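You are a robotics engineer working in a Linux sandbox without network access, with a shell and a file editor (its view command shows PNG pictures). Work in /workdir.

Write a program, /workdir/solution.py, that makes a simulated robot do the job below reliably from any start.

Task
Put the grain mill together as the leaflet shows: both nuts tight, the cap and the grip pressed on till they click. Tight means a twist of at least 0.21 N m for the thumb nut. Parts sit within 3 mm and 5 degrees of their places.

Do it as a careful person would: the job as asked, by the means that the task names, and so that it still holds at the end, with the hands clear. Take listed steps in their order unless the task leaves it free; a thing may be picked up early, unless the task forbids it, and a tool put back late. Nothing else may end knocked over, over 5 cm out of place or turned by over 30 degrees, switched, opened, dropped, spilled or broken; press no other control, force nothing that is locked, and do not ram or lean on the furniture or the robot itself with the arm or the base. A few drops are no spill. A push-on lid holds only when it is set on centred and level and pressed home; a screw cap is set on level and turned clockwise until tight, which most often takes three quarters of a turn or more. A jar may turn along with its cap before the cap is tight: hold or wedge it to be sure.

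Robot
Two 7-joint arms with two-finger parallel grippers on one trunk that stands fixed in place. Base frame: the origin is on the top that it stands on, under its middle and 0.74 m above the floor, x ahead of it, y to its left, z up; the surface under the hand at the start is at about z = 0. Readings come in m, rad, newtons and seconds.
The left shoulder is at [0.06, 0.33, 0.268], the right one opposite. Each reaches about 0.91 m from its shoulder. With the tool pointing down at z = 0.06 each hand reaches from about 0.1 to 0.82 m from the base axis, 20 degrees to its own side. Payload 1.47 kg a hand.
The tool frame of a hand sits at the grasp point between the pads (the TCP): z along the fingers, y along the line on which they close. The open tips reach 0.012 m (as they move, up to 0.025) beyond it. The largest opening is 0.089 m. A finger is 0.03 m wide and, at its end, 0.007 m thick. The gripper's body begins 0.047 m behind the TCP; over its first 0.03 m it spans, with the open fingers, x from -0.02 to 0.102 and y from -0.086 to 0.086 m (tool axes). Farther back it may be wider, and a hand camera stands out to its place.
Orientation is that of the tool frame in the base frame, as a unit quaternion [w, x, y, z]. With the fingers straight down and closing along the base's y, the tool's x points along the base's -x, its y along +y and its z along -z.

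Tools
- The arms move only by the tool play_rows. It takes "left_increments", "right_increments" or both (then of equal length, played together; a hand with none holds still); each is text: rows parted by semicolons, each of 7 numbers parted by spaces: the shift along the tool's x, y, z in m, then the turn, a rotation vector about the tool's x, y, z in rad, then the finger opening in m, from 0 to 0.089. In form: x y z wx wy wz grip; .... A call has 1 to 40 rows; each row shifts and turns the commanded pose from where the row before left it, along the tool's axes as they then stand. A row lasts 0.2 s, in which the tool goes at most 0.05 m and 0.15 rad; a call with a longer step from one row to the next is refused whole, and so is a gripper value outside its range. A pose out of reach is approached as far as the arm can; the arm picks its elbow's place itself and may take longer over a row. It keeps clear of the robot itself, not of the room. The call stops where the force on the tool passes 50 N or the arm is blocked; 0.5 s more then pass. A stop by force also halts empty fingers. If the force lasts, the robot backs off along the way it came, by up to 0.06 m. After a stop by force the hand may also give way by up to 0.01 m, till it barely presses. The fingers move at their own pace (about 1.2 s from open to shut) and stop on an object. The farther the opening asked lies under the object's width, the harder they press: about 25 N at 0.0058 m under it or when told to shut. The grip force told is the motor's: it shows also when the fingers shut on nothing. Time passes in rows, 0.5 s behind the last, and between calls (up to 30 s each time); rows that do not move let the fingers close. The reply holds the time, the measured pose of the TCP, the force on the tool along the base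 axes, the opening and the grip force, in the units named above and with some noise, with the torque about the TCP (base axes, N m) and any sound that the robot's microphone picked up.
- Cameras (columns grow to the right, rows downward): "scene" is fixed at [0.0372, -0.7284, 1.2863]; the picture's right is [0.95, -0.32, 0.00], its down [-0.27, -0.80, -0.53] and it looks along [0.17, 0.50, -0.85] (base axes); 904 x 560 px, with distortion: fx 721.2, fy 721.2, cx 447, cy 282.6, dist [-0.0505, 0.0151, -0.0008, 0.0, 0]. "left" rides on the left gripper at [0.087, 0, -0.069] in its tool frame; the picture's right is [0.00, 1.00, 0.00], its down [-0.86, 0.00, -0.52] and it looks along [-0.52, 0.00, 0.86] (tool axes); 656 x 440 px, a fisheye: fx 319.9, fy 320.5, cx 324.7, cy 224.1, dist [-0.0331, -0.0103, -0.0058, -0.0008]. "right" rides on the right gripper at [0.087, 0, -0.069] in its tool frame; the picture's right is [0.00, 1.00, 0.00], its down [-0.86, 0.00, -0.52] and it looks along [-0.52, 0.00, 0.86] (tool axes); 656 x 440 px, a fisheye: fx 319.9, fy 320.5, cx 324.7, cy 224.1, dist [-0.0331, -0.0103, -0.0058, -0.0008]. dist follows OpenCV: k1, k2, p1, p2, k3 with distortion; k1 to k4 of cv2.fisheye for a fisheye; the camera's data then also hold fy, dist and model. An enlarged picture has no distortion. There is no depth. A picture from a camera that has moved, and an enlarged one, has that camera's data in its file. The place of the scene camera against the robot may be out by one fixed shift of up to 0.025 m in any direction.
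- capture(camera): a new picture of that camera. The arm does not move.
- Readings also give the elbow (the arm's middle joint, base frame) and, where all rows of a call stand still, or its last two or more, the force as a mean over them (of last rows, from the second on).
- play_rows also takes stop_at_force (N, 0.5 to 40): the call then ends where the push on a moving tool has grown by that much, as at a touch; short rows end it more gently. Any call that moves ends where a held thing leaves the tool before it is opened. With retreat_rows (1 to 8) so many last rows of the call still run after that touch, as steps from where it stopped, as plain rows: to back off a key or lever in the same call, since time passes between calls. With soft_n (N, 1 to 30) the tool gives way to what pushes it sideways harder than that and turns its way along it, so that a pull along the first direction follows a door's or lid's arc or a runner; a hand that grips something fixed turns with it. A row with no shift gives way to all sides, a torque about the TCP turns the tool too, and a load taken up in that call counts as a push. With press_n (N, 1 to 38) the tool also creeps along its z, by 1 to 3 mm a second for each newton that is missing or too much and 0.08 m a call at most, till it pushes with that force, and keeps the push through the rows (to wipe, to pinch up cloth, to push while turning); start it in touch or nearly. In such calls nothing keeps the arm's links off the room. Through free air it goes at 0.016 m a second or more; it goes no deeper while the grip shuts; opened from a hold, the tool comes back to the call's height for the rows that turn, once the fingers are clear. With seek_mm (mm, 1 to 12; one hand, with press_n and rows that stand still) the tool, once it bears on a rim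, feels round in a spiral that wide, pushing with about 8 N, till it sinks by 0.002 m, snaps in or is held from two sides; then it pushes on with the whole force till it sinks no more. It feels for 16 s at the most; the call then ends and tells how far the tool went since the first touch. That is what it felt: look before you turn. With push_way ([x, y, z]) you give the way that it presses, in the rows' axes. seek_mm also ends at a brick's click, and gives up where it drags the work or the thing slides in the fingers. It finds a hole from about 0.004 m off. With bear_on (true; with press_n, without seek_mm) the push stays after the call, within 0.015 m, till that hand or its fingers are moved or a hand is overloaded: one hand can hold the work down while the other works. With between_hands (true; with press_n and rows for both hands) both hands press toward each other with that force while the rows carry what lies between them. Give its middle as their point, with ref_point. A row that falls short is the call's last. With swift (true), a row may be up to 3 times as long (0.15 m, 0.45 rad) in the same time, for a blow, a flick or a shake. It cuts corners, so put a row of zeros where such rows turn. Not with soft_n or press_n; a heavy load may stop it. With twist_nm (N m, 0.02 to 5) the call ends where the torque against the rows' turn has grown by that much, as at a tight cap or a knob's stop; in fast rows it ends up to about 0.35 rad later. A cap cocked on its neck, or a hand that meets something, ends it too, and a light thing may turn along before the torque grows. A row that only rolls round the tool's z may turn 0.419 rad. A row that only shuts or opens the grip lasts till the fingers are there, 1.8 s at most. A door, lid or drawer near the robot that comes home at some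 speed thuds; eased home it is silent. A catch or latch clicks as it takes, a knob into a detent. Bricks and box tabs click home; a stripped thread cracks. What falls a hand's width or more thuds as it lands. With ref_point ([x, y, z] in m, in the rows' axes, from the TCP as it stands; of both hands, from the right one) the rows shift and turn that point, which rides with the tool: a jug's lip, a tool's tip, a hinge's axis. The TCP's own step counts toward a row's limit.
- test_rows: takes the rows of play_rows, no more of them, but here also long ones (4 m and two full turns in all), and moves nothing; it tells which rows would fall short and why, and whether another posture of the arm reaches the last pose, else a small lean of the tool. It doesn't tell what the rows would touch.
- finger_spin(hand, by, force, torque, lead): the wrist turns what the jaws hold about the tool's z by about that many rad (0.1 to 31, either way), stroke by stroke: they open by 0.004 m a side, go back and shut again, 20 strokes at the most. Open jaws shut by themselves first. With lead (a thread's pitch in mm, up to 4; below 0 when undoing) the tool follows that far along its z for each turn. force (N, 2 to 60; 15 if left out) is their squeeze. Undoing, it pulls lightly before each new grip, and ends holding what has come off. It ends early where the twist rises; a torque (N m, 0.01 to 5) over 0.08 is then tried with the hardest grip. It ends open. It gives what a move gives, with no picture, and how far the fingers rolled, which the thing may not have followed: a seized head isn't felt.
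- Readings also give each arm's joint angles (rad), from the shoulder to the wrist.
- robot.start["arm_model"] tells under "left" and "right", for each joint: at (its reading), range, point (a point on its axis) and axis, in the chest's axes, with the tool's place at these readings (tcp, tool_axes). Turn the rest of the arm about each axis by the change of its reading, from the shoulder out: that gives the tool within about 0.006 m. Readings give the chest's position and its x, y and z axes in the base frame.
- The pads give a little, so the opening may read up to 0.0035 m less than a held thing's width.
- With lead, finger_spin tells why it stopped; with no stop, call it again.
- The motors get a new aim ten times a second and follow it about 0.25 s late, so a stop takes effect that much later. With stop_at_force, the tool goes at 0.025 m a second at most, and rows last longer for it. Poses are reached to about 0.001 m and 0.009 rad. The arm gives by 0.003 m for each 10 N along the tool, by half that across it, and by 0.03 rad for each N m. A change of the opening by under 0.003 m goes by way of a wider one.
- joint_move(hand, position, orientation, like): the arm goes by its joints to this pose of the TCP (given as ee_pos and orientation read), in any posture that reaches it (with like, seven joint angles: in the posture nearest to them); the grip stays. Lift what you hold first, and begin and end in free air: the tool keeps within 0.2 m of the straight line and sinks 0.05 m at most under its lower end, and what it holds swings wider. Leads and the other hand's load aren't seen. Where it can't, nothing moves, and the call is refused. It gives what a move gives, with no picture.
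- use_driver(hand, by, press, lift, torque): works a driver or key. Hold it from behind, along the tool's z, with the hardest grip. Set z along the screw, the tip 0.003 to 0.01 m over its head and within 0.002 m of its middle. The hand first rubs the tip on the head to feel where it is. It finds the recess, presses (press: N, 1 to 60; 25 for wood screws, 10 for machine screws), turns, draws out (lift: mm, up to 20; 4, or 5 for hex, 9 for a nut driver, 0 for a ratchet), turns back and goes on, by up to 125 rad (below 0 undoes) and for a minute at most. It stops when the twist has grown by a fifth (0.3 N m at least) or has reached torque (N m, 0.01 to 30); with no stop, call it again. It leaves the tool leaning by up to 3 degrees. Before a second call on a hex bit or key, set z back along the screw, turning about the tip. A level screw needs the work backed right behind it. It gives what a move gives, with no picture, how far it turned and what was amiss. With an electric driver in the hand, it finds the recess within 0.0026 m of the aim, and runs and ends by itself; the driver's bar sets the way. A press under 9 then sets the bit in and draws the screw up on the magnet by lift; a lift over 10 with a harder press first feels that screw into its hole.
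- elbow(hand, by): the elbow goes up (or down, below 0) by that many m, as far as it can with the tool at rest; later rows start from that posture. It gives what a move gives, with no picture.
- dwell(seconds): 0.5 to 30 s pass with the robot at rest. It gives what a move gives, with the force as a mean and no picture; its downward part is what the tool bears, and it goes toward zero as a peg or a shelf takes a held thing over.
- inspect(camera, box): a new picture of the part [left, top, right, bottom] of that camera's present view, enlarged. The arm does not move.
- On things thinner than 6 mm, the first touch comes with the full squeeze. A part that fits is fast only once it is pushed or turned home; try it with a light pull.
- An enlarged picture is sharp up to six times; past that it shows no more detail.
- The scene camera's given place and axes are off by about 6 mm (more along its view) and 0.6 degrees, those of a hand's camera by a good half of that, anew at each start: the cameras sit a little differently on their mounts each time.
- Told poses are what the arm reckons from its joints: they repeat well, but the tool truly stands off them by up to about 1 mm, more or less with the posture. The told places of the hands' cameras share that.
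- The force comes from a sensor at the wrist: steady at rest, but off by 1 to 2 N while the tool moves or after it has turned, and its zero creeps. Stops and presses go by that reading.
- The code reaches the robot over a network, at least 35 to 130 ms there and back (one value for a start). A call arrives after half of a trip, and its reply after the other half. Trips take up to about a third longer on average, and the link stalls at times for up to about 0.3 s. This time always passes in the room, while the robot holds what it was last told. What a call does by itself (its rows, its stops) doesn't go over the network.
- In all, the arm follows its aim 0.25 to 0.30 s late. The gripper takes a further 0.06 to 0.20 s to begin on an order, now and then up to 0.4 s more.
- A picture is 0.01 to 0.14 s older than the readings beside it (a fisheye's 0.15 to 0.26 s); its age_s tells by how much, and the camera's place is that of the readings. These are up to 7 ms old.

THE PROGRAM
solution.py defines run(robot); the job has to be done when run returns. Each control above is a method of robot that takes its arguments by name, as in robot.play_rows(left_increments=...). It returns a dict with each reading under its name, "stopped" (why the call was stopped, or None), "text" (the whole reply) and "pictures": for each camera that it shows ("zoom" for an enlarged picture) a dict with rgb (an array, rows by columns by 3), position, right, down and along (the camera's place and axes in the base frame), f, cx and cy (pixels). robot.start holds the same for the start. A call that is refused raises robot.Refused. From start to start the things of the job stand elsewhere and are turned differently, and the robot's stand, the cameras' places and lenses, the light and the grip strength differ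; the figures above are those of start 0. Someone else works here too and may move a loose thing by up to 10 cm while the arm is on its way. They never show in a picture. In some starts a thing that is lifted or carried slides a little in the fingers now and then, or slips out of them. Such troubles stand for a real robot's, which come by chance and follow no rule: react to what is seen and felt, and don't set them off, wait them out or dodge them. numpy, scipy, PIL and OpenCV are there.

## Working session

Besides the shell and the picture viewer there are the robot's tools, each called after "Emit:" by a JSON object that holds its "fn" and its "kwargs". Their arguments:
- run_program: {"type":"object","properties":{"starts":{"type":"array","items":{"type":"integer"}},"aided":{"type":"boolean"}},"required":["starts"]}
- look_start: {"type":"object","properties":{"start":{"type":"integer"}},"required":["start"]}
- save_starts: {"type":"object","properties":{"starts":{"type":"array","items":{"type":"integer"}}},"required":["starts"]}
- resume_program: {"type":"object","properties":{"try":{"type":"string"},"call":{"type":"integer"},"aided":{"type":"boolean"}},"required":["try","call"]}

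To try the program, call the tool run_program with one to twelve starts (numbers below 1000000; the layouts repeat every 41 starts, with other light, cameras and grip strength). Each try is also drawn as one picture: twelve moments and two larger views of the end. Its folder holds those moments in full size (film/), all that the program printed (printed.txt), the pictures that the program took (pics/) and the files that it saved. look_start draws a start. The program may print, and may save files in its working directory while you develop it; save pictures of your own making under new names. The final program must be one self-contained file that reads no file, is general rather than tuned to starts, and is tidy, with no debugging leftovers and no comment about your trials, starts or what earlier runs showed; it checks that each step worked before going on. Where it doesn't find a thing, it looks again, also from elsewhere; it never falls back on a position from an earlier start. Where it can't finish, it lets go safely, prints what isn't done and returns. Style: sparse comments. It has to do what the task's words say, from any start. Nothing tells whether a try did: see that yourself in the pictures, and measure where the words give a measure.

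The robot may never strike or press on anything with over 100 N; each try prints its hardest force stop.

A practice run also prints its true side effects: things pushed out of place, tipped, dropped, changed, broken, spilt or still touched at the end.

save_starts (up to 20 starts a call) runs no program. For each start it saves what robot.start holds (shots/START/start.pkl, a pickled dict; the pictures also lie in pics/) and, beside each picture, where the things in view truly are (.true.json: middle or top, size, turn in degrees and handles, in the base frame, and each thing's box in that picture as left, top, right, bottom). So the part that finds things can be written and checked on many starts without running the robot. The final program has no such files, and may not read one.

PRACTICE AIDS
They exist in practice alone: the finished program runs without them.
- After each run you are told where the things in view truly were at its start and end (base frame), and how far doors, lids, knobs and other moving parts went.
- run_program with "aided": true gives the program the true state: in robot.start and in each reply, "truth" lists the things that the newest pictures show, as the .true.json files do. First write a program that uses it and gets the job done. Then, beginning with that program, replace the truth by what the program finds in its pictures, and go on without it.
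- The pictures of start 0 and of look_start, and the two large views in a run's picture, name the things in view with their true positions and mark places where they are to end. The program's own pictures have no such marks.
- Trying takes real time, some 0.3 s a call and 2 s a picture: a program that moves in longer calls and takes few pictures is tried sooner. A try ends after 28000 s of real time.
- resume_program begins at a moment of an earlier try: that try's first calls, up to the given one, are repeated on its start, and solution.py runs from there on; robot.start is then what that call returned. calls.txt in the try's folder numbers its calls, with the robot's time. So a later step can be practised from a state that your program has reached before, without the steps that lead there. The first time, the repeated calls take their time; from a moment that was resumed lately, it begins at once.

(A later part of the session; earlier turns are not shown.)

```bash
cd /workdir; cat src/g_room.py
```

```text
# ---------------------------------------------------------------- the room

SWIVELS = np.array([0, 0.3, -0.3, 0.6, -0.6, 1, -1])
CRUISE = 275  # height of the tool between two places


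def distances(points, obstacles, limit):
    """How far each point is from the nearest obstacle, up to limit."""
    nearest = np.full(len(points), float(limit))
    low, high = points.min(0), points.max(0)
    for shape, pose in obstacles:
        middle = apply(pose, shape.middle)
        if norm(middle - middle.clip(low, high)) < shape.radius + limit:
            local = (points - pose[:3, 3]) @ pose[:3, :3]
            near = np.maximum(shape.low - local, local - shape.high).max(1) < nearest
            if near.any():
                nearest[near] = np.minimum(nearest[near], shape.distance(local[near]))
    return nearest


def robot_stand(arms):
    pole = Shape().drum(50, 0, 85).box((-135, 65), both(30), (80, 102))
    shapes = [pole.solid(np.vstack([ring(20, 100), ring(20, 900, -143)]))]
    for x, y, _ in (arm.chain.shoulder for arm in arms):
        shapes.append(Shape().drum(64, 0, 12, x, y).drum(48, 12, 215, x, y)
                      .box((x - 85, x), (y - 25, y + 25), (0, 70)))
    return [(shape, np.eye(4)) for shape in shapes]


def keep_out(arms):
    """The zones round the columns into which the robot refuses to put a hand."""
    return [(Shape().drum(68, 0, 180).drum(96, 180, 340), shift(*arm.chain.shoulder[:2])) for arm in arms]


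def raised(pose, height):
    return shift(z=max(0.0, height - pose[2, 3])) @ pose


@dataclass
class Stance:
    """A way down to a piece of work: tool poses from the highest on, and the joint angles at the highest."""
    cost: float
    arm: Arm
    leg: np.ndarray
    q: np.ndarray


def cheapest(stances):
    best = min(stances, key=lambda stance: stance.cost)
    if best.cost == np.inf:
        raise Trouble('no free way to it')
    return best


class Room:
    """What stands where, and the arms' ways among it."""

    def __init__(self, robot):
        self.arms = [Arm(robot, side) for side in ('left', 'right')]
        self.mill, self.rack = make_mill(), make_rack()
        self.parts = [make_drawer(), make_bush(), make_bed(), make_spindle(), make_runner(), make_worm(),
                      make_case(), make_hopper(), *map(make_pillar, RODS), make_bridge(), *map(make_nut, RODS),
                      make_crank(), make_cap(), make_grip()]
        self.fixtures, self.keep_out = robot_stand(self.arms), keep_out(self.arms)
        self.active, self.dead_ends, self.random = self.arms[0], [], np.random.default_rng(0)
        self.corner = np.array([2000.0, 2000.0])

    def part(self, name):
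        return next(part for part in self.parts if part.name == name)

    def assembly(self):
        return [self.mill, *(part for part in self.parts if part.fitted)]

    def loose(self):
        held = [arm.load for arm in self.arms]
        return [part for part in self.parts if part.pose is not None and not part.fitted and part not in held]

    def obstacles(self, *ignored):
        ignored += tuple(arm.load for arm in self.arms)
        return self.fixtures + [(thing.shape, thing.pose) for thing in (self.mill, self.rack, *self.parts)
                                if thing.pose is not None and thing not in ignored]

    def other(self, arm):
        return self.arms[arm is self.arms[0]]

    def rest(self, arm):
        """Where the arm waits while the other one works."""
        x, y, _ = arm.chain.shoulder
        out = min(250 * arm.sign, self.corner[1] - 160 - y)
        pose = hand_at((x + 210, y + out, 460 - 0.25 * abs(out)), 180)
        return Stance(0, arm, pose[None], arm.chain.postures(pose[None], 0)[0][0])

    def hand_gaps(self, tools, cloud, obstacles, limit=15):
        points = np.vstack([apply(tool, cloud) for tool in tools])
        return distances(points, obstacles, limit).reshape(len(tools), -1).min(1)

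    def arm_gaps(self, arm, q, other_q):
        """For each posture, the gap between the arm's links and all else."""
        balls, others = arm.balls(q), self.other(arm).balls(other_q)[0]
        gaps = distances(balls[:, 2:-3].reshape(-1, 3), self.obstacles(), 130).reshape(len(balls), -1)
        gaps = np.minimum(gaps, balls[:, 2:-3, 2]) - BALL_RADII[2:-3]
        mutual = norm(balls[:, :, None] - others, axis=3) - BALL_RADII - BALL_RADII[:, None]
        own = norm(balls[:, 14:, None] - balls[:, None, :4], axis=3) - BALL_RADII[:4] - BALL_RADII[14:, None]
        return np.min([gaps.min(1), mutual.min((1, 2)) - 25, own.min((1, 2))], axis=0)

    def stances(self, arm, legs, costs=0.0):
        """For each leg, the best posture in which the arm can follow it."""
        legs, costs = np.array(legs), np.zeros(len(legs)) + costs
        for tried in self.dead_ends:
            apart = norm((legs[:, -1] - tried.leg[-1]) * (60, 60, 60, 1), axis=(1, 2))
            costs += 8 * ramp(apart, 60, 20) * (tried.arm is arm)
        stances = [Stance(np.inf, arm, leg, None) for leg in legs]
        open_legs = np.flatnonzero(costs < np.inf)
        if not len(open_legs):
            return stances
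        poses, swivel = np.repeat(legs[open_legs], len(SWIVELS), 0), np.tile(SWIVELS, len(open_legs))
        waiting = self.rest(self.other(arm)).q
        q, slack = arm.chain.postures(poses[:, -1], swivel)
        gap = self.arm_gaps(arm, q, waiting)
        for k in reversed(range(poses.shape[1] - 1)):
            lower, (q, more) = q, arm.chain.solve(poses[:, k], q, 12)
            slack = np.minimum(slack, np.where(abs(q - lower).max(1) < 2, more, -1))
            gap = np.minimum(gap, self.arm_gaps(arm, q, waiting))
        wrist = poses[:, -1, :2, 3] - 247 * poses[:, -1, :2, 2] - arm.chain.shoulder[:2]
        cost = (1.5 * abs(swivel) + 4 * ramp(slack, 0.6, 0.1) + 4 * ramp(gap, 60, 10)
                + 3 * ramp(abs(norm(wrist, axis=1) - 390), 80, 350))
        cost = np.where((slack > 0.08) & (gap > 10), cost, np.inf).reshape(len(open_legs), -1)
        for i, row, postures in zip(open_legs, cost, q.reshape(len(open_legs), -1, 7)):
            stances[i] = Stance(costs[i] + row.min(), arm, legs[i], postures[row.argmin()])
        return stances

    def crowding(self, leg, opening, obstacles):
        """The cost of the hand's nearness to the obstacles along a leg."""
        cloud, obstacles = gripper(opening).cloud, obstacles + self.keep_out
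        gap = self.hand_gaps(leg[-1:], cloud, obstacles)[0] * (apply(leg[-1], cloud)[:, 2].min() > 0.3)
        for upper, lower in zip(leg, leg[1:]):
            if gap > 0.3:
                gap = min(gap, *self.hand_gaps(between(lower, upper, 45), cloud[::2], obstacles))
        return 8 * ramp(gap, 12, 0) ** 2 if gap > 0.3 else np.inf

    def scraping(self, leg, cloud, obstacles):
        """The same for a held part, which may touch things where the leg ends."""
        tools = [tool for upper, lower in zip(leg, leg[1:]) for tool in between(upper, lower, 18)]
        gaps = self.hand_gaps(tools, cloud, obstacles, 8)
        return 3 * ramp(gaps.min(), 8, 0) if gaps.min() > min(1, gaps[-1] - 1) else np.inf

    def sweep(self, arm, start, goal):
        """Tool poses and joint angles of an even move of the joints."""
        count = int((abs(goal - start) * (1, 1, 1, 1, 0.6, 0.6, 0.25)).max() / 0.06) + 3
        q = np.linspace(start, goal, count)
        return arm.chain.forward(q)[0], q

    def clearances(self, arm, q):
        """For each posture in mid-air, the gaps round the hand, round the columns and round the links."""
        tools, cloud = arm.chain.forward(q)[0], gripper(round(arm.width)).cloud[::4]
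        if arm.load:
            cloud = np.vstack([cloud, apply(arm.hold, arm.load.shape.cloud[::3])])
        low = (tools[:, 2, :3] @ cloud.T).min(1) + tools[:, 2, 3]
        return np.array([np.minimum(self.hand_gaps(tools, cloud, self.obstacles(), 40), low - 70),
                         self.hand_gaps(tools, cloud, self.keep_out, 25) + 15, self.arm_gaps(arm, q, self.other(arm).q)])

    def passable(self, arm, start, goal):
        clearances = self.clearances(arm, self.sweep(arm, start, goal)[1])
        return all(gaps.min() > min(25, gaps[0] - 3, gaps[-1] - 3) for gaps in clearances)

    def route(self, arm, goal, detour=False):
        """Postures to pass on the way to goal: the shortest free path through a cloud of random ones."""
        if not detour and self.passable(arm, arm.q, goal):
            return []
        blend = self.random.uniform(-0.4, 1.4, (500, 1)).clip(0, 1)
        vias = arm.q + blend * (goal - arm.q) + self.random.normal(0, (0.6, 0.4, 0.4, 0.4, 0.3, 0.3, 0.3), (500, 7))
        vias = vias.clip(arm.chain.low + 0.15, arm.chain.high - 0.15)
        nodes = np.vstack([arm.q, goal, vias[(self.clearances(arm, vias) > 35).all(0) & (vias[:, 3] > 0.8)][:70]])
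        lengths = (norm(nodes[:, None] - nodes, axis=2) + 0.5) ** 1.2
        lengths[0, 1] = lengths[1, 0] = np.inf
        free = functools.lru_cache(None)(lambda a, b: self.passable(arm, nodes[a], nodes[b]))
        for _ in range(600):
            following, path = dijkstra(lengths, indices=1, return_predecessors=True)[1], [0]
            while following[path[-1]] >= 0:
                path.append(following[path[-1]])
            blocked = [edge for edge in zip(path, path[1:]) if not free(*edge)]
            if path[-1] == 1 and not blocked:
                return nodes[path[1:-1]]
            for a, b in blocked:
                lengths[a, b] = lengths[b, a] = np.inf
        raise Trouble(f'the {arm.side} arm finds no way')

    def swing(self, arm, goal, pose=None):
        """Moves by the joints, in pieces short enough for the tool to keep near a straight line."""
        tools, q = self.sweep(arm, arm.q, goal)
        way = tools[:, :3, 3]
        bulge = norm(way - np.linspace(way[0], way[-1], len(way)), axis=1).max()
        if bulge > 130 or way[:, 2].min() < way[[0, -1], 2].min() - 30:
            return self.swing(arm, q[len(q) // 2]) and self.swing(arm, goal, pose)
        return arm.swing(tools[-1] if pose is None else pose, goal)

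    def travel(self, stance):
        arm = stance.arm
        if abs(arm.q - stance.q).max() < 0.1 and norm(arm.pose[:3, 3] - stance.leg[0][:3, 3]) < 3:
            return
        for attempt in range(4):
            route = self.route(arm, stance.q, attempt > 0)
            if all(self.swing(arm, q) for q in route) and self.swing(arm, stance.q, stance.leg[0]):
                return
        raise Trouble(f'the {arm.side} arm cannot go there')

    def go(self, stance):
        """Brings the stance's arm to the top of its leg, with the other one out of the way."""
        self.travel(self.rest(self.other(stance.arm)))
        self.active = stance.arm
        self.travel(stance)
        return stance.arm
```

```bash
cd /workdir; cat src/h_eyes.py
```

```text
# ---------------------------------------------------------------- finding things

RACK_PLACES = {'spindle': [shift(-85, 0, 10)], 'pillar': [shift(0, 0, 8), shift(75, 0, 8)],
               'bridge bar': [shift(0, 60, 20)]}
LIKELY, SURE = 0.35, 0.58  # scores of a fit: the share of a part's edges that the picture shows


class Eyes:
    """Finds and measures things with the hand cameras."""

    def __init__(self, room):
        self.room = room

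    def find_mill(self):
        room, mill = self.room, self.room.mill
        views = [View(arm.lens, arm) for arm in room.arms]
        for x, arm in itertools.product((330, 230, 430, None), room.arms):
            guesses = [search(view, mill, [mill.lying(300, 0, yaw) for yaw in range(-98, -81, 4)], 250, 2.5, 1)[0]
                       for view in views]
            score, guess = best_of(guesses)
            if score > 0.5:
                mill.pose = best_of([fit([view], mill.shape, guess, (9, 9, 0, 0, 0, 2), 3) for view in views])[1]
                return self.find_surroundings(views)
            if x:
                room.travel(cheapest(room.stances(arm, [[hand_at((x, 130 * arm.sign, 400))]])))
                views.append(arm.capture())
        raise Trouble('the base of the mill was not found')

    def find_surroundings(self, views):
        """The two walls show as dark lines at the table's edge, the leaflet by its white margin."""
        room, origin = self.room, self.room.mill.pose[:3, 3]
        for axis, (out, along) in enumerate(itertools.permutations(np.eye(3)[:2])):
            line = np.arange(50, 400, 15)[:, None] * along
            offsets = origin + np.arange(330, 750, 4)[:, None] * out
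            foot = contrast(views, np.vstack([line + 25 * out, line - 25 * out]), np.vstack([line, line]), offsets)[1]
            room.corner[axis] = foot[axis] - 15
            room.fixtures.append((Shape().box((0, 500), both(1500), (0, 1500)),
                                  shift(*room.corner[axis] * out) @ turn(z=90 * axis)))
        margins = [Shape().frame((-grow, 305 + grow), both(214 + grow), 0, 12).points for grow in (-4, 7)]
        offsets = origin + corners(np.arange(120, 290, 5), np.arange(-420, -40, 5), (0,))
        stands = [turn(z=yaw) @ turn(y=-59) for yaw in range(-12, 13, 3)]
        _, foot, stand = best_of([(*contrast(views, *(apply(stand, m) for m in margins), offsets), stand)
                                  for stand in stands])
        room.fixtures.append((Shape().box((0, 315), both(224), (-150, 5)), shift(*foot) @ stand))

    def calibrate(self, arm):
        """Finds how the camera sits on the hand, from views of the mill's base from four sides."""
        room, mill = self.room, self.room.mill
        deck, views = apply(mill.pose, (0, 0, DECK)), []
        for yaw, tilt in ((45, 0), (135, 0), (225, 0), (315, 0), (0, 32)):
            hands = [(hand_at(deck, yaw + more, tilt), abs(more) / 15) for more in range(-45, 46, 15)]
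            legs = [[hand @ shift(z=-back) for back in (230, 170)] for hand, _ in hands]
            costs = [cost + room.crowding(leg, OPEN, room.obstacles()) for leg, (_, cost) in zip(legs, hands)]
            with contextlib.suppress(Trouble):
                stance = cheapest(room.stances(arm, legs, costs))
                views.append(room.go(stance).zoom(deck + (0, 0, 30), 130))
                if yaw in (135, 315):
                    arm.move(stance.leg[1])
                    views.append(arm.zoom(deck + (0, 0, 30), 130))
        self.align(arm, views)

    def align(self, arm, views):
        mill, seen = self.room.mill, []
        level = mill.lying(*mill.pose[:2, 3], heading(mill.pose))
        for view in views:
            guess = search(view, mill, [mill.pose @ turn(z=a) for a in (-1.5, 0, 1.5)], 25, 1.2, 1)[0][1]
            score, pose = fit([view], mill.shape, guess, (5, 5, 4, 1, 1, 2), 2)
            if score > 0.4:
                seen.append((view, inv(view.camera) @ pose))
        marks = corners(both(60), both(40), (DECK, 150))
        spread = (5, 5, 9, 0.6, 0.6, 0.6, 9, 9, 0.3, 0.03, 0.03, 2)

        def misses(v):
            gaps = [apply(view.tool @ MOUNT @ twist(v[:6]) @ local, marks) - apply(level @ twist(v[6:]), marks)
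                    for view, local in seen]
            return np.r_[np.ravel(gaps), v / spread]

        def model(v):
            mount, base = MOUNT @ twist(rough[:6] + v[:6]), level @ twist(rough[6:] + v[6:12])
            return [inv(view.tool @ twist(w) @ mount) @ base for view, w in zip(views, v[12:].reshape(-1, 6))]

        if len(seen) < 4:
            raise Trouble(f'the {arm.side} camera could not be calibrated')
        rough = least_squares(misses, np.zeros(12), loss='soft_l1').x
        arm.mount = MOUNT @ twist(rough[:6])
        sights = [(view, *view.edges(mill.shape, level @ twist(rough[6:]))) for view in views]
        play = [np.repeat((0.15, 0.03), 3) * (1 if lean(view.tool) > 170 else 3) for view in views]
        values = rough + adjust(sights, model, np.r_[spread, np.ravel(play)], narrowing(1))[0][:12]
        arm.mount, mill.pose = MOUNT @ twist(values[:6]), level @ twist(values[6:])
        arm.base = mill.pose

    def look_at(self, point, distance=300.0, side=None):
        """Brings a hand over the point, the camera toward side if one is asked for."""
        room, obstacles, stances = self.room, self.room.obstacles(), []
        legs, costs = [], []
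        for yaw, tilt in itertools.product(range(0, 360, 30), (0, -15, -35, 15)):
            hand = hand_at(point, yaw, tilt) @ shift(z=-distance)
            ray = np.linspace(apply(hand, MOUNT[:3, 3]), point, 20)[:-4]
            cost = room.crowding([hand], OPEN, obstacles) + abs(tilt + 5) / 15
            cost += 5 * (distances(ray, obstacles, 9).min() < 8) + (abs(wrap(yaw - side)) / 30 if side else 0)
            legs.append([hand])
            costs.append(cost)
        for arm in room.arms:
            stances += [s for s in room.stances(arm, legs, costs) if s.cost < np.inf]
        for stance in sorted(stances, key=lambda s: s.cost + 0.4 * norm(s.q - s.arm.q))[:3]:
            with contextlib.suppress(Trouble):
                return room.go(stance)
        raise Trouble('no hand can look there')

    def judge(self, view, part, guess, width=1.0):
        """Fits a part that lies loose. Gives a score and its pose."""
        tip = 1.0 if part.name in RACK_PLACES else 0.1
        spread = (5, 5, 3, 3, 5, 9) if part.slant else (3, 3, 0.4, tip, tip, 9 * bool(part.period))
        score, pose = fit([view], part.shape, guess, spread, width, guess, self.room.obstacles(part))
        return score * (0.4 + 0.6 * view.colour_match(part, pose)), pose

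    def examine(self, view, part, spot, reach=10.0):
        """The best pose of the part near the spot, turned in any way."""
        cell = float(np.clip(part.shape.radius / 45, 0.4, 1.2))
        guesses = search(view, part, [part.lying(*spot[:2], yaw) for yaw in part.yaws(4 * cell)], reach, cell)
        return best_of([self.judge(view, part, guess, 2.5 * cell) for _, guess in guesses])

    def free(self, part, pose):
        """False where the part would stand inside something else."""
        others = self.room.obstacles(part, self.room.rack)
        core = part.shape.middle + 0.8 * (part.shape.cloud[::3] - part.shape.middle)
        return np.mean(distances(apply(pose, core), others, 1) < 0) < 0.25

    def in_sight(self, arm, point, *ignored):
        """False if the point is outside the camera's view or behind something."""
        camera, size = arm.pose @ arm.mount, np.array(arm.lens['rgb'].shape[1::-1])
        blockers = [*self.room.obstacles(*ignored), (gripper(round(arm.width)), arm.pose)]
        framed = (abs(project(arm.lens, apply(inv(camera), point)) - size / 2) < size / 2 - 15).all()
        return framed and distances(np.linspace(camera[:3, 3], point, 80)[12:], blockers, 1).min() > 0

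    def scan(self, arm, centre, reach, wanted):
        """Searches the table round centre for those of the wanted things that have no pose."""
        view, hints, doubts = arm.capture(), [], []
        for part in wanted:
            if part.pose is None:
                cell = float(np.clip(part.shape.radius / 25, 1.4, 2.5))
                poses = [part.lying(*centre[:2], yaw) for yaw in part.yaws(3.5 * cell)]
                hints += [(score, part, pose) for score, pose in search(view, part, poses, reach, cell)]
        for hint, part, guess in sorted(hints, key=lambda hint: -hint[0]):
            if hint > 0.45 and part.pose is None and self.free(part, guess) \
                    and self.in_sight(arm, apply(guess, (0, 0, part.face)), self.room.rack):
                score, pose = self.examine(self.close_up(arm, part, guess, 18), part, guess[:3, 3])
                if score > SURE and self.free(part, pose):
                    self.settle(part, pose)
                elif score > LIKELY:
                    doubts.append((score, part, pose))
        for _, part, guess in sorted(doubts, key=lambda doubt: -doubt[0]):
            if part.pose is None and self.free(part, guess):
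                arm = self.look_at(apply(guess, part.shape.middle), 200 + part.shape.radius / 2)
                score, pose = self.examine(self.close_up(arm, part, guess, 18), part, guess[:3, 3])
                if score > (LIKELY + SURE) / 2 and self.free(part, pose):
                    self.settle(part, pose)

    def settle(self, thing, pose):
        thing.pose = pose
        if thing is self.room.rack:
            for name, places in RACK_PLACES.items():
                for part, place in zip((p for p in self.room.parts if p.name == name), places):
                    part.pose = part.pose if part.fitted else pose @ place

    def survey(self, wanted, first=()):
        """Looks over the table, spot by spot and then again from other sides, till all wanted things are found."""
        x, y = self.room.mill.pose[:2, 3]
        spots = [(x + dx, y + dy) for dx, dy in ((20, -280), (-170, -160), (170, -40), (-170, 130), (10, 330),
                                                 (210, 250), (-180, 430), (-150, -450), (140, -450), (240, 450))]
        for side, distance in ((None, 340), (180, 280), (90, 280), (360, 280)):
            for spot in (*first, *spots):
                if all(part.pose is not None for part in wanted):
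                    return
                with contextlib.suppress(Trouble):
                    self.scan(self.look_at((*spot[:2], 0), distance, side), spot, 190, wanted)

    def explore(self):
        room = self.room
        self.find_mill()
        for arm in room.arms:
            self.calibrate(arm)
        self.survey([room.rack, *(part for part in room.parts if part.name not in RACK_PLACES)])

    def review(self, spot):
        """Checks the loose parts round the spot, and searches for all that are missing."""
        room = self.room
        arm = self.look_at((*spot[:2], 0))
        for part in room.loose():
            if norm(part.pose[:2, 3] - spot[:2]) < 190 and self.in_sight(arm, apply(part.pose, part.shape.middle), part):
                try:
                    self.track(arm, part)
                except Lost:
                    part.lose()
        missing = [part for part in room.parts if part.pose is None]
        if missing:
            self.scan(arm, spot, 190, missing)
            self.survey(missing, [part.last[:3, 3] for part in missing if part.last is not None])

    def close_up(self, arm, part, pose, margin=10.0):
        return arm.zoom(apply(pose, part.shape.middle), 1.1 * part.shape.radius + margin)

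    def track(self, arm, part):
        """Measures a loose part anew. It may have been moved in the meantime."""
        view = self.close_up(arm, part, part.pose, 15)
        results = [self.judge(view, part, part.pose, 1.5)]
        if results[0][0] < 0.6 and part.name in RACK_PLACES:
            results += [self.judge(view, part, shift(*way) @ part.pose, 1.5) for way in ring(2.5, 0, n=6)]
        elif results[0][0] < 0.6:
            results.append(self.examine(view, part, part.pose[:3, 3]))
        score, pose = best_of(results)
        if score < LIKELY:
            raise Lost('it is no longer where it was')
        part.pose = min((pose @ t for t in part.turns), key=lambda p: norm(rotvec(inv(part.pose) @ p)))

    def sight_load(self, arm):
        """Measures how the part sits in the fingers."""
        part, pose = arm.load, arm.pose @ arm.hold
        view = self.close_up(arm, part, pose)
        spread = (0.7, 0.3, 0.7, 0.3, 1.5, 1.0)
        results = [fit([view], part.shape, shift(z=-drop) @ pose, spread, 1.2, arm.pose) for drop in (0, 3, 6, 9)]
        score, pose = best_of([(results[0][0] + 0.05, results[0][1]), *results[1:]])
        if score > LIKELY + 0.05:
            arm.hold = inv(arm.pose) @ pose
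        return score

    def sight_mill(self, arm, views):
        """Measures where the mill, with all that is on it, stands by this arm's present reckoning."""
        room, mill = self.room, self.room.mill
        score, pose = fit(views, mill.shape, arm.base, (0.7, 0.7, 0.5, 0.05, 0.05, 0.2), 1.2,
                          arm.base @ shift(z=DECK), room.obstacles(mill))
        change = (pose if score > LIKELY + 0.05 else arm.base) @ inv(mill.pose)
        for thing in room.assembly():
            thing.pose = change @ thing.pose
        return score

    def sight_fitted(self, part, views, spread=(0.5, 0.5, 1.5, 1.5, 1.5, 3)):
        spread = np.multiply(spread, (1, 1, 1, 1, 1, bool(part.period)))
        tilts = [np.eye(4)] + [turn(*way) for way in ring(1.1, 0, n=6) if part.name == 'spindle']
        score, pose = best_of([fit(views, part.shape, part.pose @ tilt, spread, 1.2, part.pose,
                                   self.room.obstacles(part)) for tilt in tilts])
        if score > LIKELY:
            part.pose = pose
        return score
```

```bash
cd /workdir; cat src/i_job.py
```

```text
# ---------------------------------------------------------------- the job

ON_SPINDLE = ('runner stone', 'feed worm', 'bridge bar', 'crank', 'spindle cap')
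KEYED = ('runner stone', 'feed worm', 'crank')
DRAWER_OUT, DRAWER_HALF = 123, 70  # how far the drawer stands out before the slot, and when it is let go
PITCH, TORQUE = 1.25, 0.3          # of the nuts, in mm and N m
TRIES = 8


def picking_legs(hand, part, pose):
    hang = hand[2, 3] - apply(pose, part.shape.hull)[:, 2].min()
    if part.name in RACK_PLACES:
        nears = [shift(z=45) @ hand]
    else:
        nears = [hand @ shift(z=-back) for back in ((45,) if lean(hand) > 165 else (45, 140))]
    return [[raised(near, CRUISE - 15 + hang), near, hand] for near in nears]


def fitting_legs(hand, part, pose):
    if part.name == 'meal drawer':
        ways = [[shift(45 * side, -DRAWER_OUT, 230), shift(45 * side, -DRAWER_OUT - 3, 20),
                 shift(3 * side, -DRAWER_OUT - abs(side), 1.5) @ turn(z=3 * side), shift(0, -DRAWER_HALF, 1.5)]
                for side in (0, -1, 1)]
        return [[pose @ step @ inv(pose) @ hand for step in way] for way in ways]
    near = shift(z=part.gates[0] + 28) @ hand
    return [[raised(shift(z=45) @ near, CRUISE - 15 + hand[2, 3] - pose[2, 3]), near, hand]]


class Job:
    def __init__(self, robot):
        self.room = Room(robot)
        self.eyes = Eyes(self.room)

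    def options(self, part, grasps, poses, make_legs):
        """For each arm and grasp, the best stance for the part at any of the poses."""
        room, obstacles, best = self.room, self.room.obstacles(part), {}
        mates = room.assembly() if make_legs is fitting_legs else [room.rack] * (part.name in RACK_PLACES)
        cases = [(grasp, leg) for grasp in grasps for pose in poses for leg in make_legs(pose @ grasp.pose, part, pose)]
        costs = np.array([grasp.cost + room.crowding(leg, grasp.opening, obstacles) for grasp, leg in cases])
        for i in np.flatnonzero(costs < np.inf):
            grasp, leg = cases[i]
            costs[i] += room.scraping(leg, apply(inv(grasp.pose), part.shape.cloud[::2]), room.obstacles(part, *mates))
            costs[i] += norm(leg[1][:2, 3] - leg[2][:2, 3]) / 60
        for arm in room.arms:
            for (grasp, _), stance in zip(cases, room.stances(arm, [leg for _, leg in cases], costs)):
                if stance.cost < getattr(best.get((arm, grasp)), 'cost', np.inf):
                    best[arm, grasp] = stance
        return best

    def plan(self, part, pose):
        """The grasp and the two stances with which one hand takes the part from pose and fits it, or None."""
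        seat = self.room.mill.pose @ part.seat
        picks = self.options(part, part.grasps, [pose @ t for t in part.turns], picking_legs)
        places = self.options(part, part.grasps, [seat @ t for t in part.turns], fitting_legs)
        plans = [(key[1], picks[key], places[key]) for key in picks if key in places]
        return min(plans, key=lambda plan: plan[1].cost + plan[2].cost, default=None)

    def free_spot(self, part, arm, grasp):
        """A stance for setting the part down where a hand can take it for fitting, or None."""
        room = self.room
        front, left = room.corner
        spots = corners(np.arange(130, front - 130, 35), np.arange(left - 1080, left - 130, 35), (4,))
        space = distances(spots, [*room.obstacles(part), self.drawer_way()], 150) - part.shape.radius
        strain = abs(norm(spots[:, :2] - arm.chain.shoulder[:2], axis=1) - 380)
        order = np.argsort(ramp(strain, 60, 200) + ramp(space, 90, 20))
        for x, y, _ in spots[order][space[order] > 20][:24:3]:
            poses = [part.lying(x, y, yaw) for yaw in range(0, 360, 20)]
            stance = self.options(part, [grasp], poses, picking_legs).get((arm, grasp))
            if stance and self.plan(part, stance.leg[-1] @ inv(grasp.pose)):
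                return stance

    def drawer_way(self):
        drawer = self.room.parts[0]
        return Shape().box(both(65), (-80 if drawer.fitted else -215, -65), (0, 60)), self.room.mill.pose

    def move_aside(self, part):
        """Puts the part on a better spot. False if no hand can take it."""
        picks = self.options(part, [*part.grasps, *part.holds], [part.pose @ t for t in part.turns], picking_legs)
        for (arm, grasp), start in sorted(picks.items(), key=lambda pick: pick[1].cost)[:5]:
            goal = self.free_spot(part, arm, grasp)
            if goal:
                self.pick(part, grasp, start)
                self.set_down(goal, grasp)
                return True
        return False

    def make_room(self, part):
        """Moves the part, or else the nearest of its neighbours."""
        cloud = apply(part.pose, part.shape.cloud)
        gaps = {other: distances(cloud, [(other.shape, other.pose)], 99).min() for other in self.room.loose()}
        neighbours = sorted((other for other in gaps if gaps[other] < 90 and other is not part), key=gaps.get)
        if not any(self.move_aside(thing) for thing in (part, *neighbours) if thing.name != 'spindle'):
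            raise Trouble('no hand can take it')

    def set_down(self, stance, grasp):
        arm = self.room.go(stance)
        self.eyes.sight_load(arm)
        hand = stance.leg[-1] @ inv(grasp.pose) @ inv(arm.hold)
        arm.move(stance.leg[1])
        arm.move(shift(z=5) @ hand, shift(z=-3) @ hand, step=(5, 1), stop_at_force=4)
        if norm(arm.pose[:3, 3] - hand[:3, 3]) > 6:
            self.room.dead_ends.append(stance)
            raise Lost('something lies on the spot that was meant for it')
        self.release(arm)
        arm.retreat()

    def pick(self, part, grasp, stance):
        room, arm = self.room, self.room.go(stance)
        top, near, hand = stance.leg
        part.pose, approach = hand @ inv(grasp.pose), inv(hand) @ near
        with contextlib.suppress(Lost):
            self.eyes.track(arm, part)
        hand = part.pose @ grasp.pose
        if room.crowding([hand @ approach, hand], grasp.opening, room.obstacles(part)) == np.inf \
                or not arm.reaches(hand @ approach, hand, hand @ approach, top):
            room.dead_ends.append(stance)
            raise Trouble('the hand cannot get at it')
        arm.grip = grasp.opening
        arm.move(hand @ approach)
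        self.eyes.track(arm, part)
        hand = part.pose @ grasp.pose
        if not arm.move(hand @ shift(*6 * unit(approach[:3, 3])), hand, step=(5, 1.5), stop_at_force=6):
            if norm(arm.pose[:3, 3] - hand[:3, 3]) > 3:
                room.dead_ends.append(stance)
                raise Lost('the fingers met something on their way to it')
            arm.move(shift(z=1) @ arm.aim)
        arm.set_grip(grasp.width - 12)
        if not -4.2 < arm.width - grasp.width < 2.5:
            raise Lost('the fingers did not close on it')
        arm.load, arm.hold, arm.clamp = part, inv(grasp.pose), arm.width
        arm.move(arm.aim @ approach, top, step=(8, 35))

    def release(self, arm):
        arm.load = None
        arm.set_grip(arm.clamp + 12)
        arm.move(arm.aim @ shift(z=-45), step=10)

    def course(self, part, seat):
        """Gives the part's pose at each height over its seat, to suit how its mate stands."""
        room, aside, twisted = self.room, np.zeros(3), 0.0
        if part.name in ON_SPINDLE:
            spindle = room.part('spindle').pose
            aside = (apply(spindle, (0, 0, 159)) - seat[:3, 3]) * (1, 1, 0)
            twisted = wrap(heading(spindle) - heading(seat), 90) * (part.name in KEYED)
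        if part.name == 'crank grip':
            seat = shift(*apply(room.part('crank').pose, (75, 0, 43)) - (0, 0, 17) - seat[:3, 3]) @ seat
        return lambda height: (shift(*aside * ramp(height - part.gates[0], -30, -12))
                               @ seat @ shift(z=height) @ turn(z=twisted))

    def line_up(self, part, stance):
        """Comes down to just over the mate, measuring it and the held part. Gives the part's course."""
        room, eyes, arm = self.room, self.eyes, stance.arm
        way_round = inv(room.mill.pose @ part.seat) @ stance.leg[-1] @ arm.hold
        way_round = turn(z=heading(way_round))
        mouth = apply(room.mill.pose @ part.seat, (0, 0, part.gates[0] - 10))
        views = [arm.zoom(apply(room.mill.pose, (0, 0, 100)), 125)]
        mate = room.part('crank' if part.name == 'crank grip' else 'spindle')
        loose = part.name in (*ON_SPINDLE, 'crank grip')
        if loose:
            views.append(arm.zoom(mouth, 45))
        eyes.sight_load(arm)
        arm.move(room.mill.pose @ part.seat @ way_round @ shift(z=part.gates[0] + 28) @ inv(arm.hold))
        views.append(arm.zoom(mouth, 110 if part.shape.radius > 50 and not loose else 50))
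        eyes.sight_mill(arm, views)
        if loose:
            eyes.sight_fitted(mate, views, (0.3, 0.3, 0.3, 1, 1, 2))
        eyes.sight_load(arm)
        return self.course(part, room.mill.pose @ part.seat @ way_round)

    def sink(self, arm, part, course, goal=-2.5):
        """Lowers the part along its course till it touches. Gives its height over the seat."""
        heights = [self.height(arm, course)]
        while heights[-1] > goal:
            slow = any(-3.5 < heights[-1] - gate < 6 for gate in (*part.gates, 0))
            heights.append(heights[-1] - (1.2 if slow else 4))
        arm.follow([course(h) @ inv(arm.hold) for h in heights[1:]], stop_at_force=5)
        return self.height(arm, course)

    def height(self, arm, course):
        return (arm.pose @ arm.hold)[2, 3] - course(0)[2, 3]

    def lower(self, arm, part, course, goal=1.8):
        """Works the part down over its mate till it is no higher than goal."""
        for attempt in range(6):
            if self.sink(arm, part, course) < goal:
                return
            self.eyes.sight_load(arm)
            if self.height(arm, course) < goal:
                return
            if attempt % 2 and part.period:
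                swings = 5 * np.sin(np.linspace(0, 2 * np.pi, 17))
                arm.press(4, [arm.aim @ arm.hold @ turn(z=angle) @ inv(arm.hold) for angle in swings])
            else:
                arm.press(8, seek_mm=3)
        raise Trouble('it does not go down to its seat')

    def insert(self, part, stance):
        self.lower(stance.arm, part, self.line_up(part, stance))
        self.release(stance.arm)

    def slide_in(self, part, stance):
        room, eyes, arm = self.room, self.eyes, stance.arm
        way = [inv(room.mill.pose) @ hand @ arm.hold for hand in stance.leg[1:]]
        eyes.sight_mill(arm, [arm.zoom(apply(room.mill.pose, (0, 0, 100)), 125)])
        eyes.sight_load(arm)
        arm.move(shift(z=55) @ room.mill.pose @ way[0] @ inv(arm.hold))
        eyes.sight_load(arm)
        if not all(arm.move(room.mill.pose @ pose @ inv(arm.hold), step=4, stop_at_force=6) for pose in way):
            raise Trouble('it does not go into the slot')
        self.release(arm)
        arm.retreat()

    def push_home(self, drawer):
        """Takes the drawer by its tab and pushes it to its stop."""
        room, seat = self.room, self.room.mill.pose @ drawer.seat
        legs = [[raised(drawer.pose @ tab.pose, CRUISE), drawer.pose @ tab.pose, seat @ tab.pose] for tab in drawer.holds]
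        costs = [tab.cost + room.crowding(leg, tab.opening, room.obstacles(drawer)) for tab, leg in zip(drawer.holds, legs)]
        stance = cheapest([stance for arm in room.arms for stance in room.stances(arm, legs, costs)])
        arm, (_, start, end) = room.go(stance), stance.leg
        start, end = (arm.base @ inv(room.mill.pose) @ hand for hand in (shift(z=end[2, 3] - start[2, 3]) @ start, end))
        arm.grip = drawer.holds[0].opening
        arm.move(shift(z=35) @ start)
        if not arm.move(start, step=5, stop_at_force=6):
            raise Lost('the fingers met something on their way to its tab')
        arm.set_grip(0)
        arm.clamp = arm.width
        arm.move(*(shift(*far * seat[:3, 1]) @ end for far in both(4)), step=(5, 1), stop_at_force=8)
        drawer.pose = seat @ shift(0, (arm.pose - end)[:3, 3] @ seat[:3, 1])
        self.release(arm)
        if arm.clamp < 4 or abs((inv(seat) @ drawer.pose)[1, 3]) > 3:
            raise Lost('it did not go in to its stop')
        return arm

    def screw_on(self, part, stance):
        arm, course = stance.arm, self.line_up(part, stance)
        self.lower(arm, part, course, part.gates[-1] + 2)
        arm.load = None
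        tight = any(arm.spin(31, force=20, torque=TORQUE, lead=PITCH) for _ in range(8))
        part.pose = arm.pose @ arm.hold
        self.release(arm)
        if not tight:
            raise Trouble('it does not get tight')

    def click_on(self, part, stance):
        """Sets the part on, then presses on its top with shut fingers till it snaps."""
        arm, course = stance.arm, self.line_up(part, stance)
        arm.heard = ''
        self.lower(arm, part, course, 6)
        over = arm.aim @ shift(z=-45)
        top = shift(*course(part.shape.high[2] + tip_reach(0))[:3, 3] - over[:3, 3]) @ over
        self.release(arm)
        arm.set_grip(0)
        arm.move(shift(z=7) @ top, shift(z=-3) @ top, step=(5, 1), stop_at_force=4)
        for force in (6, 9, 12, 15, 20, 26, 34):
            if 'snap' not in arm.heard:
                arm.press(force, [arm.aim] * 6)
        arm.move(over, step=10)
        arm.set_grip(OPEN)
        part.pose = course(0)
        if 'snap' not in arm.heard:
            raise Lost('it does not click')

    def confirm(self, arm, part):
        """Backs away and checks in two pictures that the part sits in its place."""
        room, views = self.room, [self.eyes.close_up(arm, part, part.pose)]
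        arm.grip = OPEN
        arm.move(raised(shift(z=40) @ arm.aim, CRUISE))
        score = self.eyes.sight_fitted(part, [*views, self.eyes.close_up(arm, part, part.pose)])
        off = inv(room.mill.pose @ part.seat) @ part.pose
        if score < LIKELY or norm(off[:3, 3]) > 5 or lean(off) > 4:
            raise Lost('it is not in its place')
        part.fitted = True

    def fit_part(self, part):
        room = self.room
        if part.name == 'meal drawer':
            for other in room.loose():
                if other is not part and distances(apply(other.pose, other.shape.cloud), [self.drawer_way()], 1).min() < 0:
                    self.move_aside(other)
        for _ in range(3):
            plan = self.plan(part, part.pose)
            if plan:
                break
            self.make_room(part)
        else:
            raise Trouble('no hand can take it to its place')
        grasp, start, goal = plan
        self.pick(part, grasp, start)
        arm = room.go(goal)
        method = {'meal drawer': self.slide_in, 'thumb nut': self.screw_on, 'spindle cap': self.click_on,
                  'crank grip': self.click_on}.get(part.name, self.insert)
        method(part, goal)
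        self.confirm(self.push_home(part) if part.name == 'meal drawer' else arm, part)

    def recover(self, part, trouble):
        room, spot = self.room, self.room.active.pose[:3, 3]
        for arm in room.arms:
            if not arm.load:
                arm.set_grip(arm.width + 12)
            arm.retreat()
            if arm.load:
                grasp = Grasp(inv(arm.hold), arm.clamp)
                self.set_down(self.free_spot(arm.load, arm, grasp), grasp)
            arm.set_grip(OPEN)
        if isinstance(trouble, Lost):
            self.eyes.review(spot)

    def assemble(self):
        for part in self.room.parts:
            trouble = None
            for _ in range(TRIES):
                if part.fitted:
                    break
                try:
                    if trouble:
                        self.recover(part, trouble)
                    if part.pose is None:
                        raise Lost('it was not found')
                    self.fit_part(part)
                except Trouble as error:
                    trouble = error
            if not part.fitted:
                raise Trouble(f'{part.name}: {trouble}')
```

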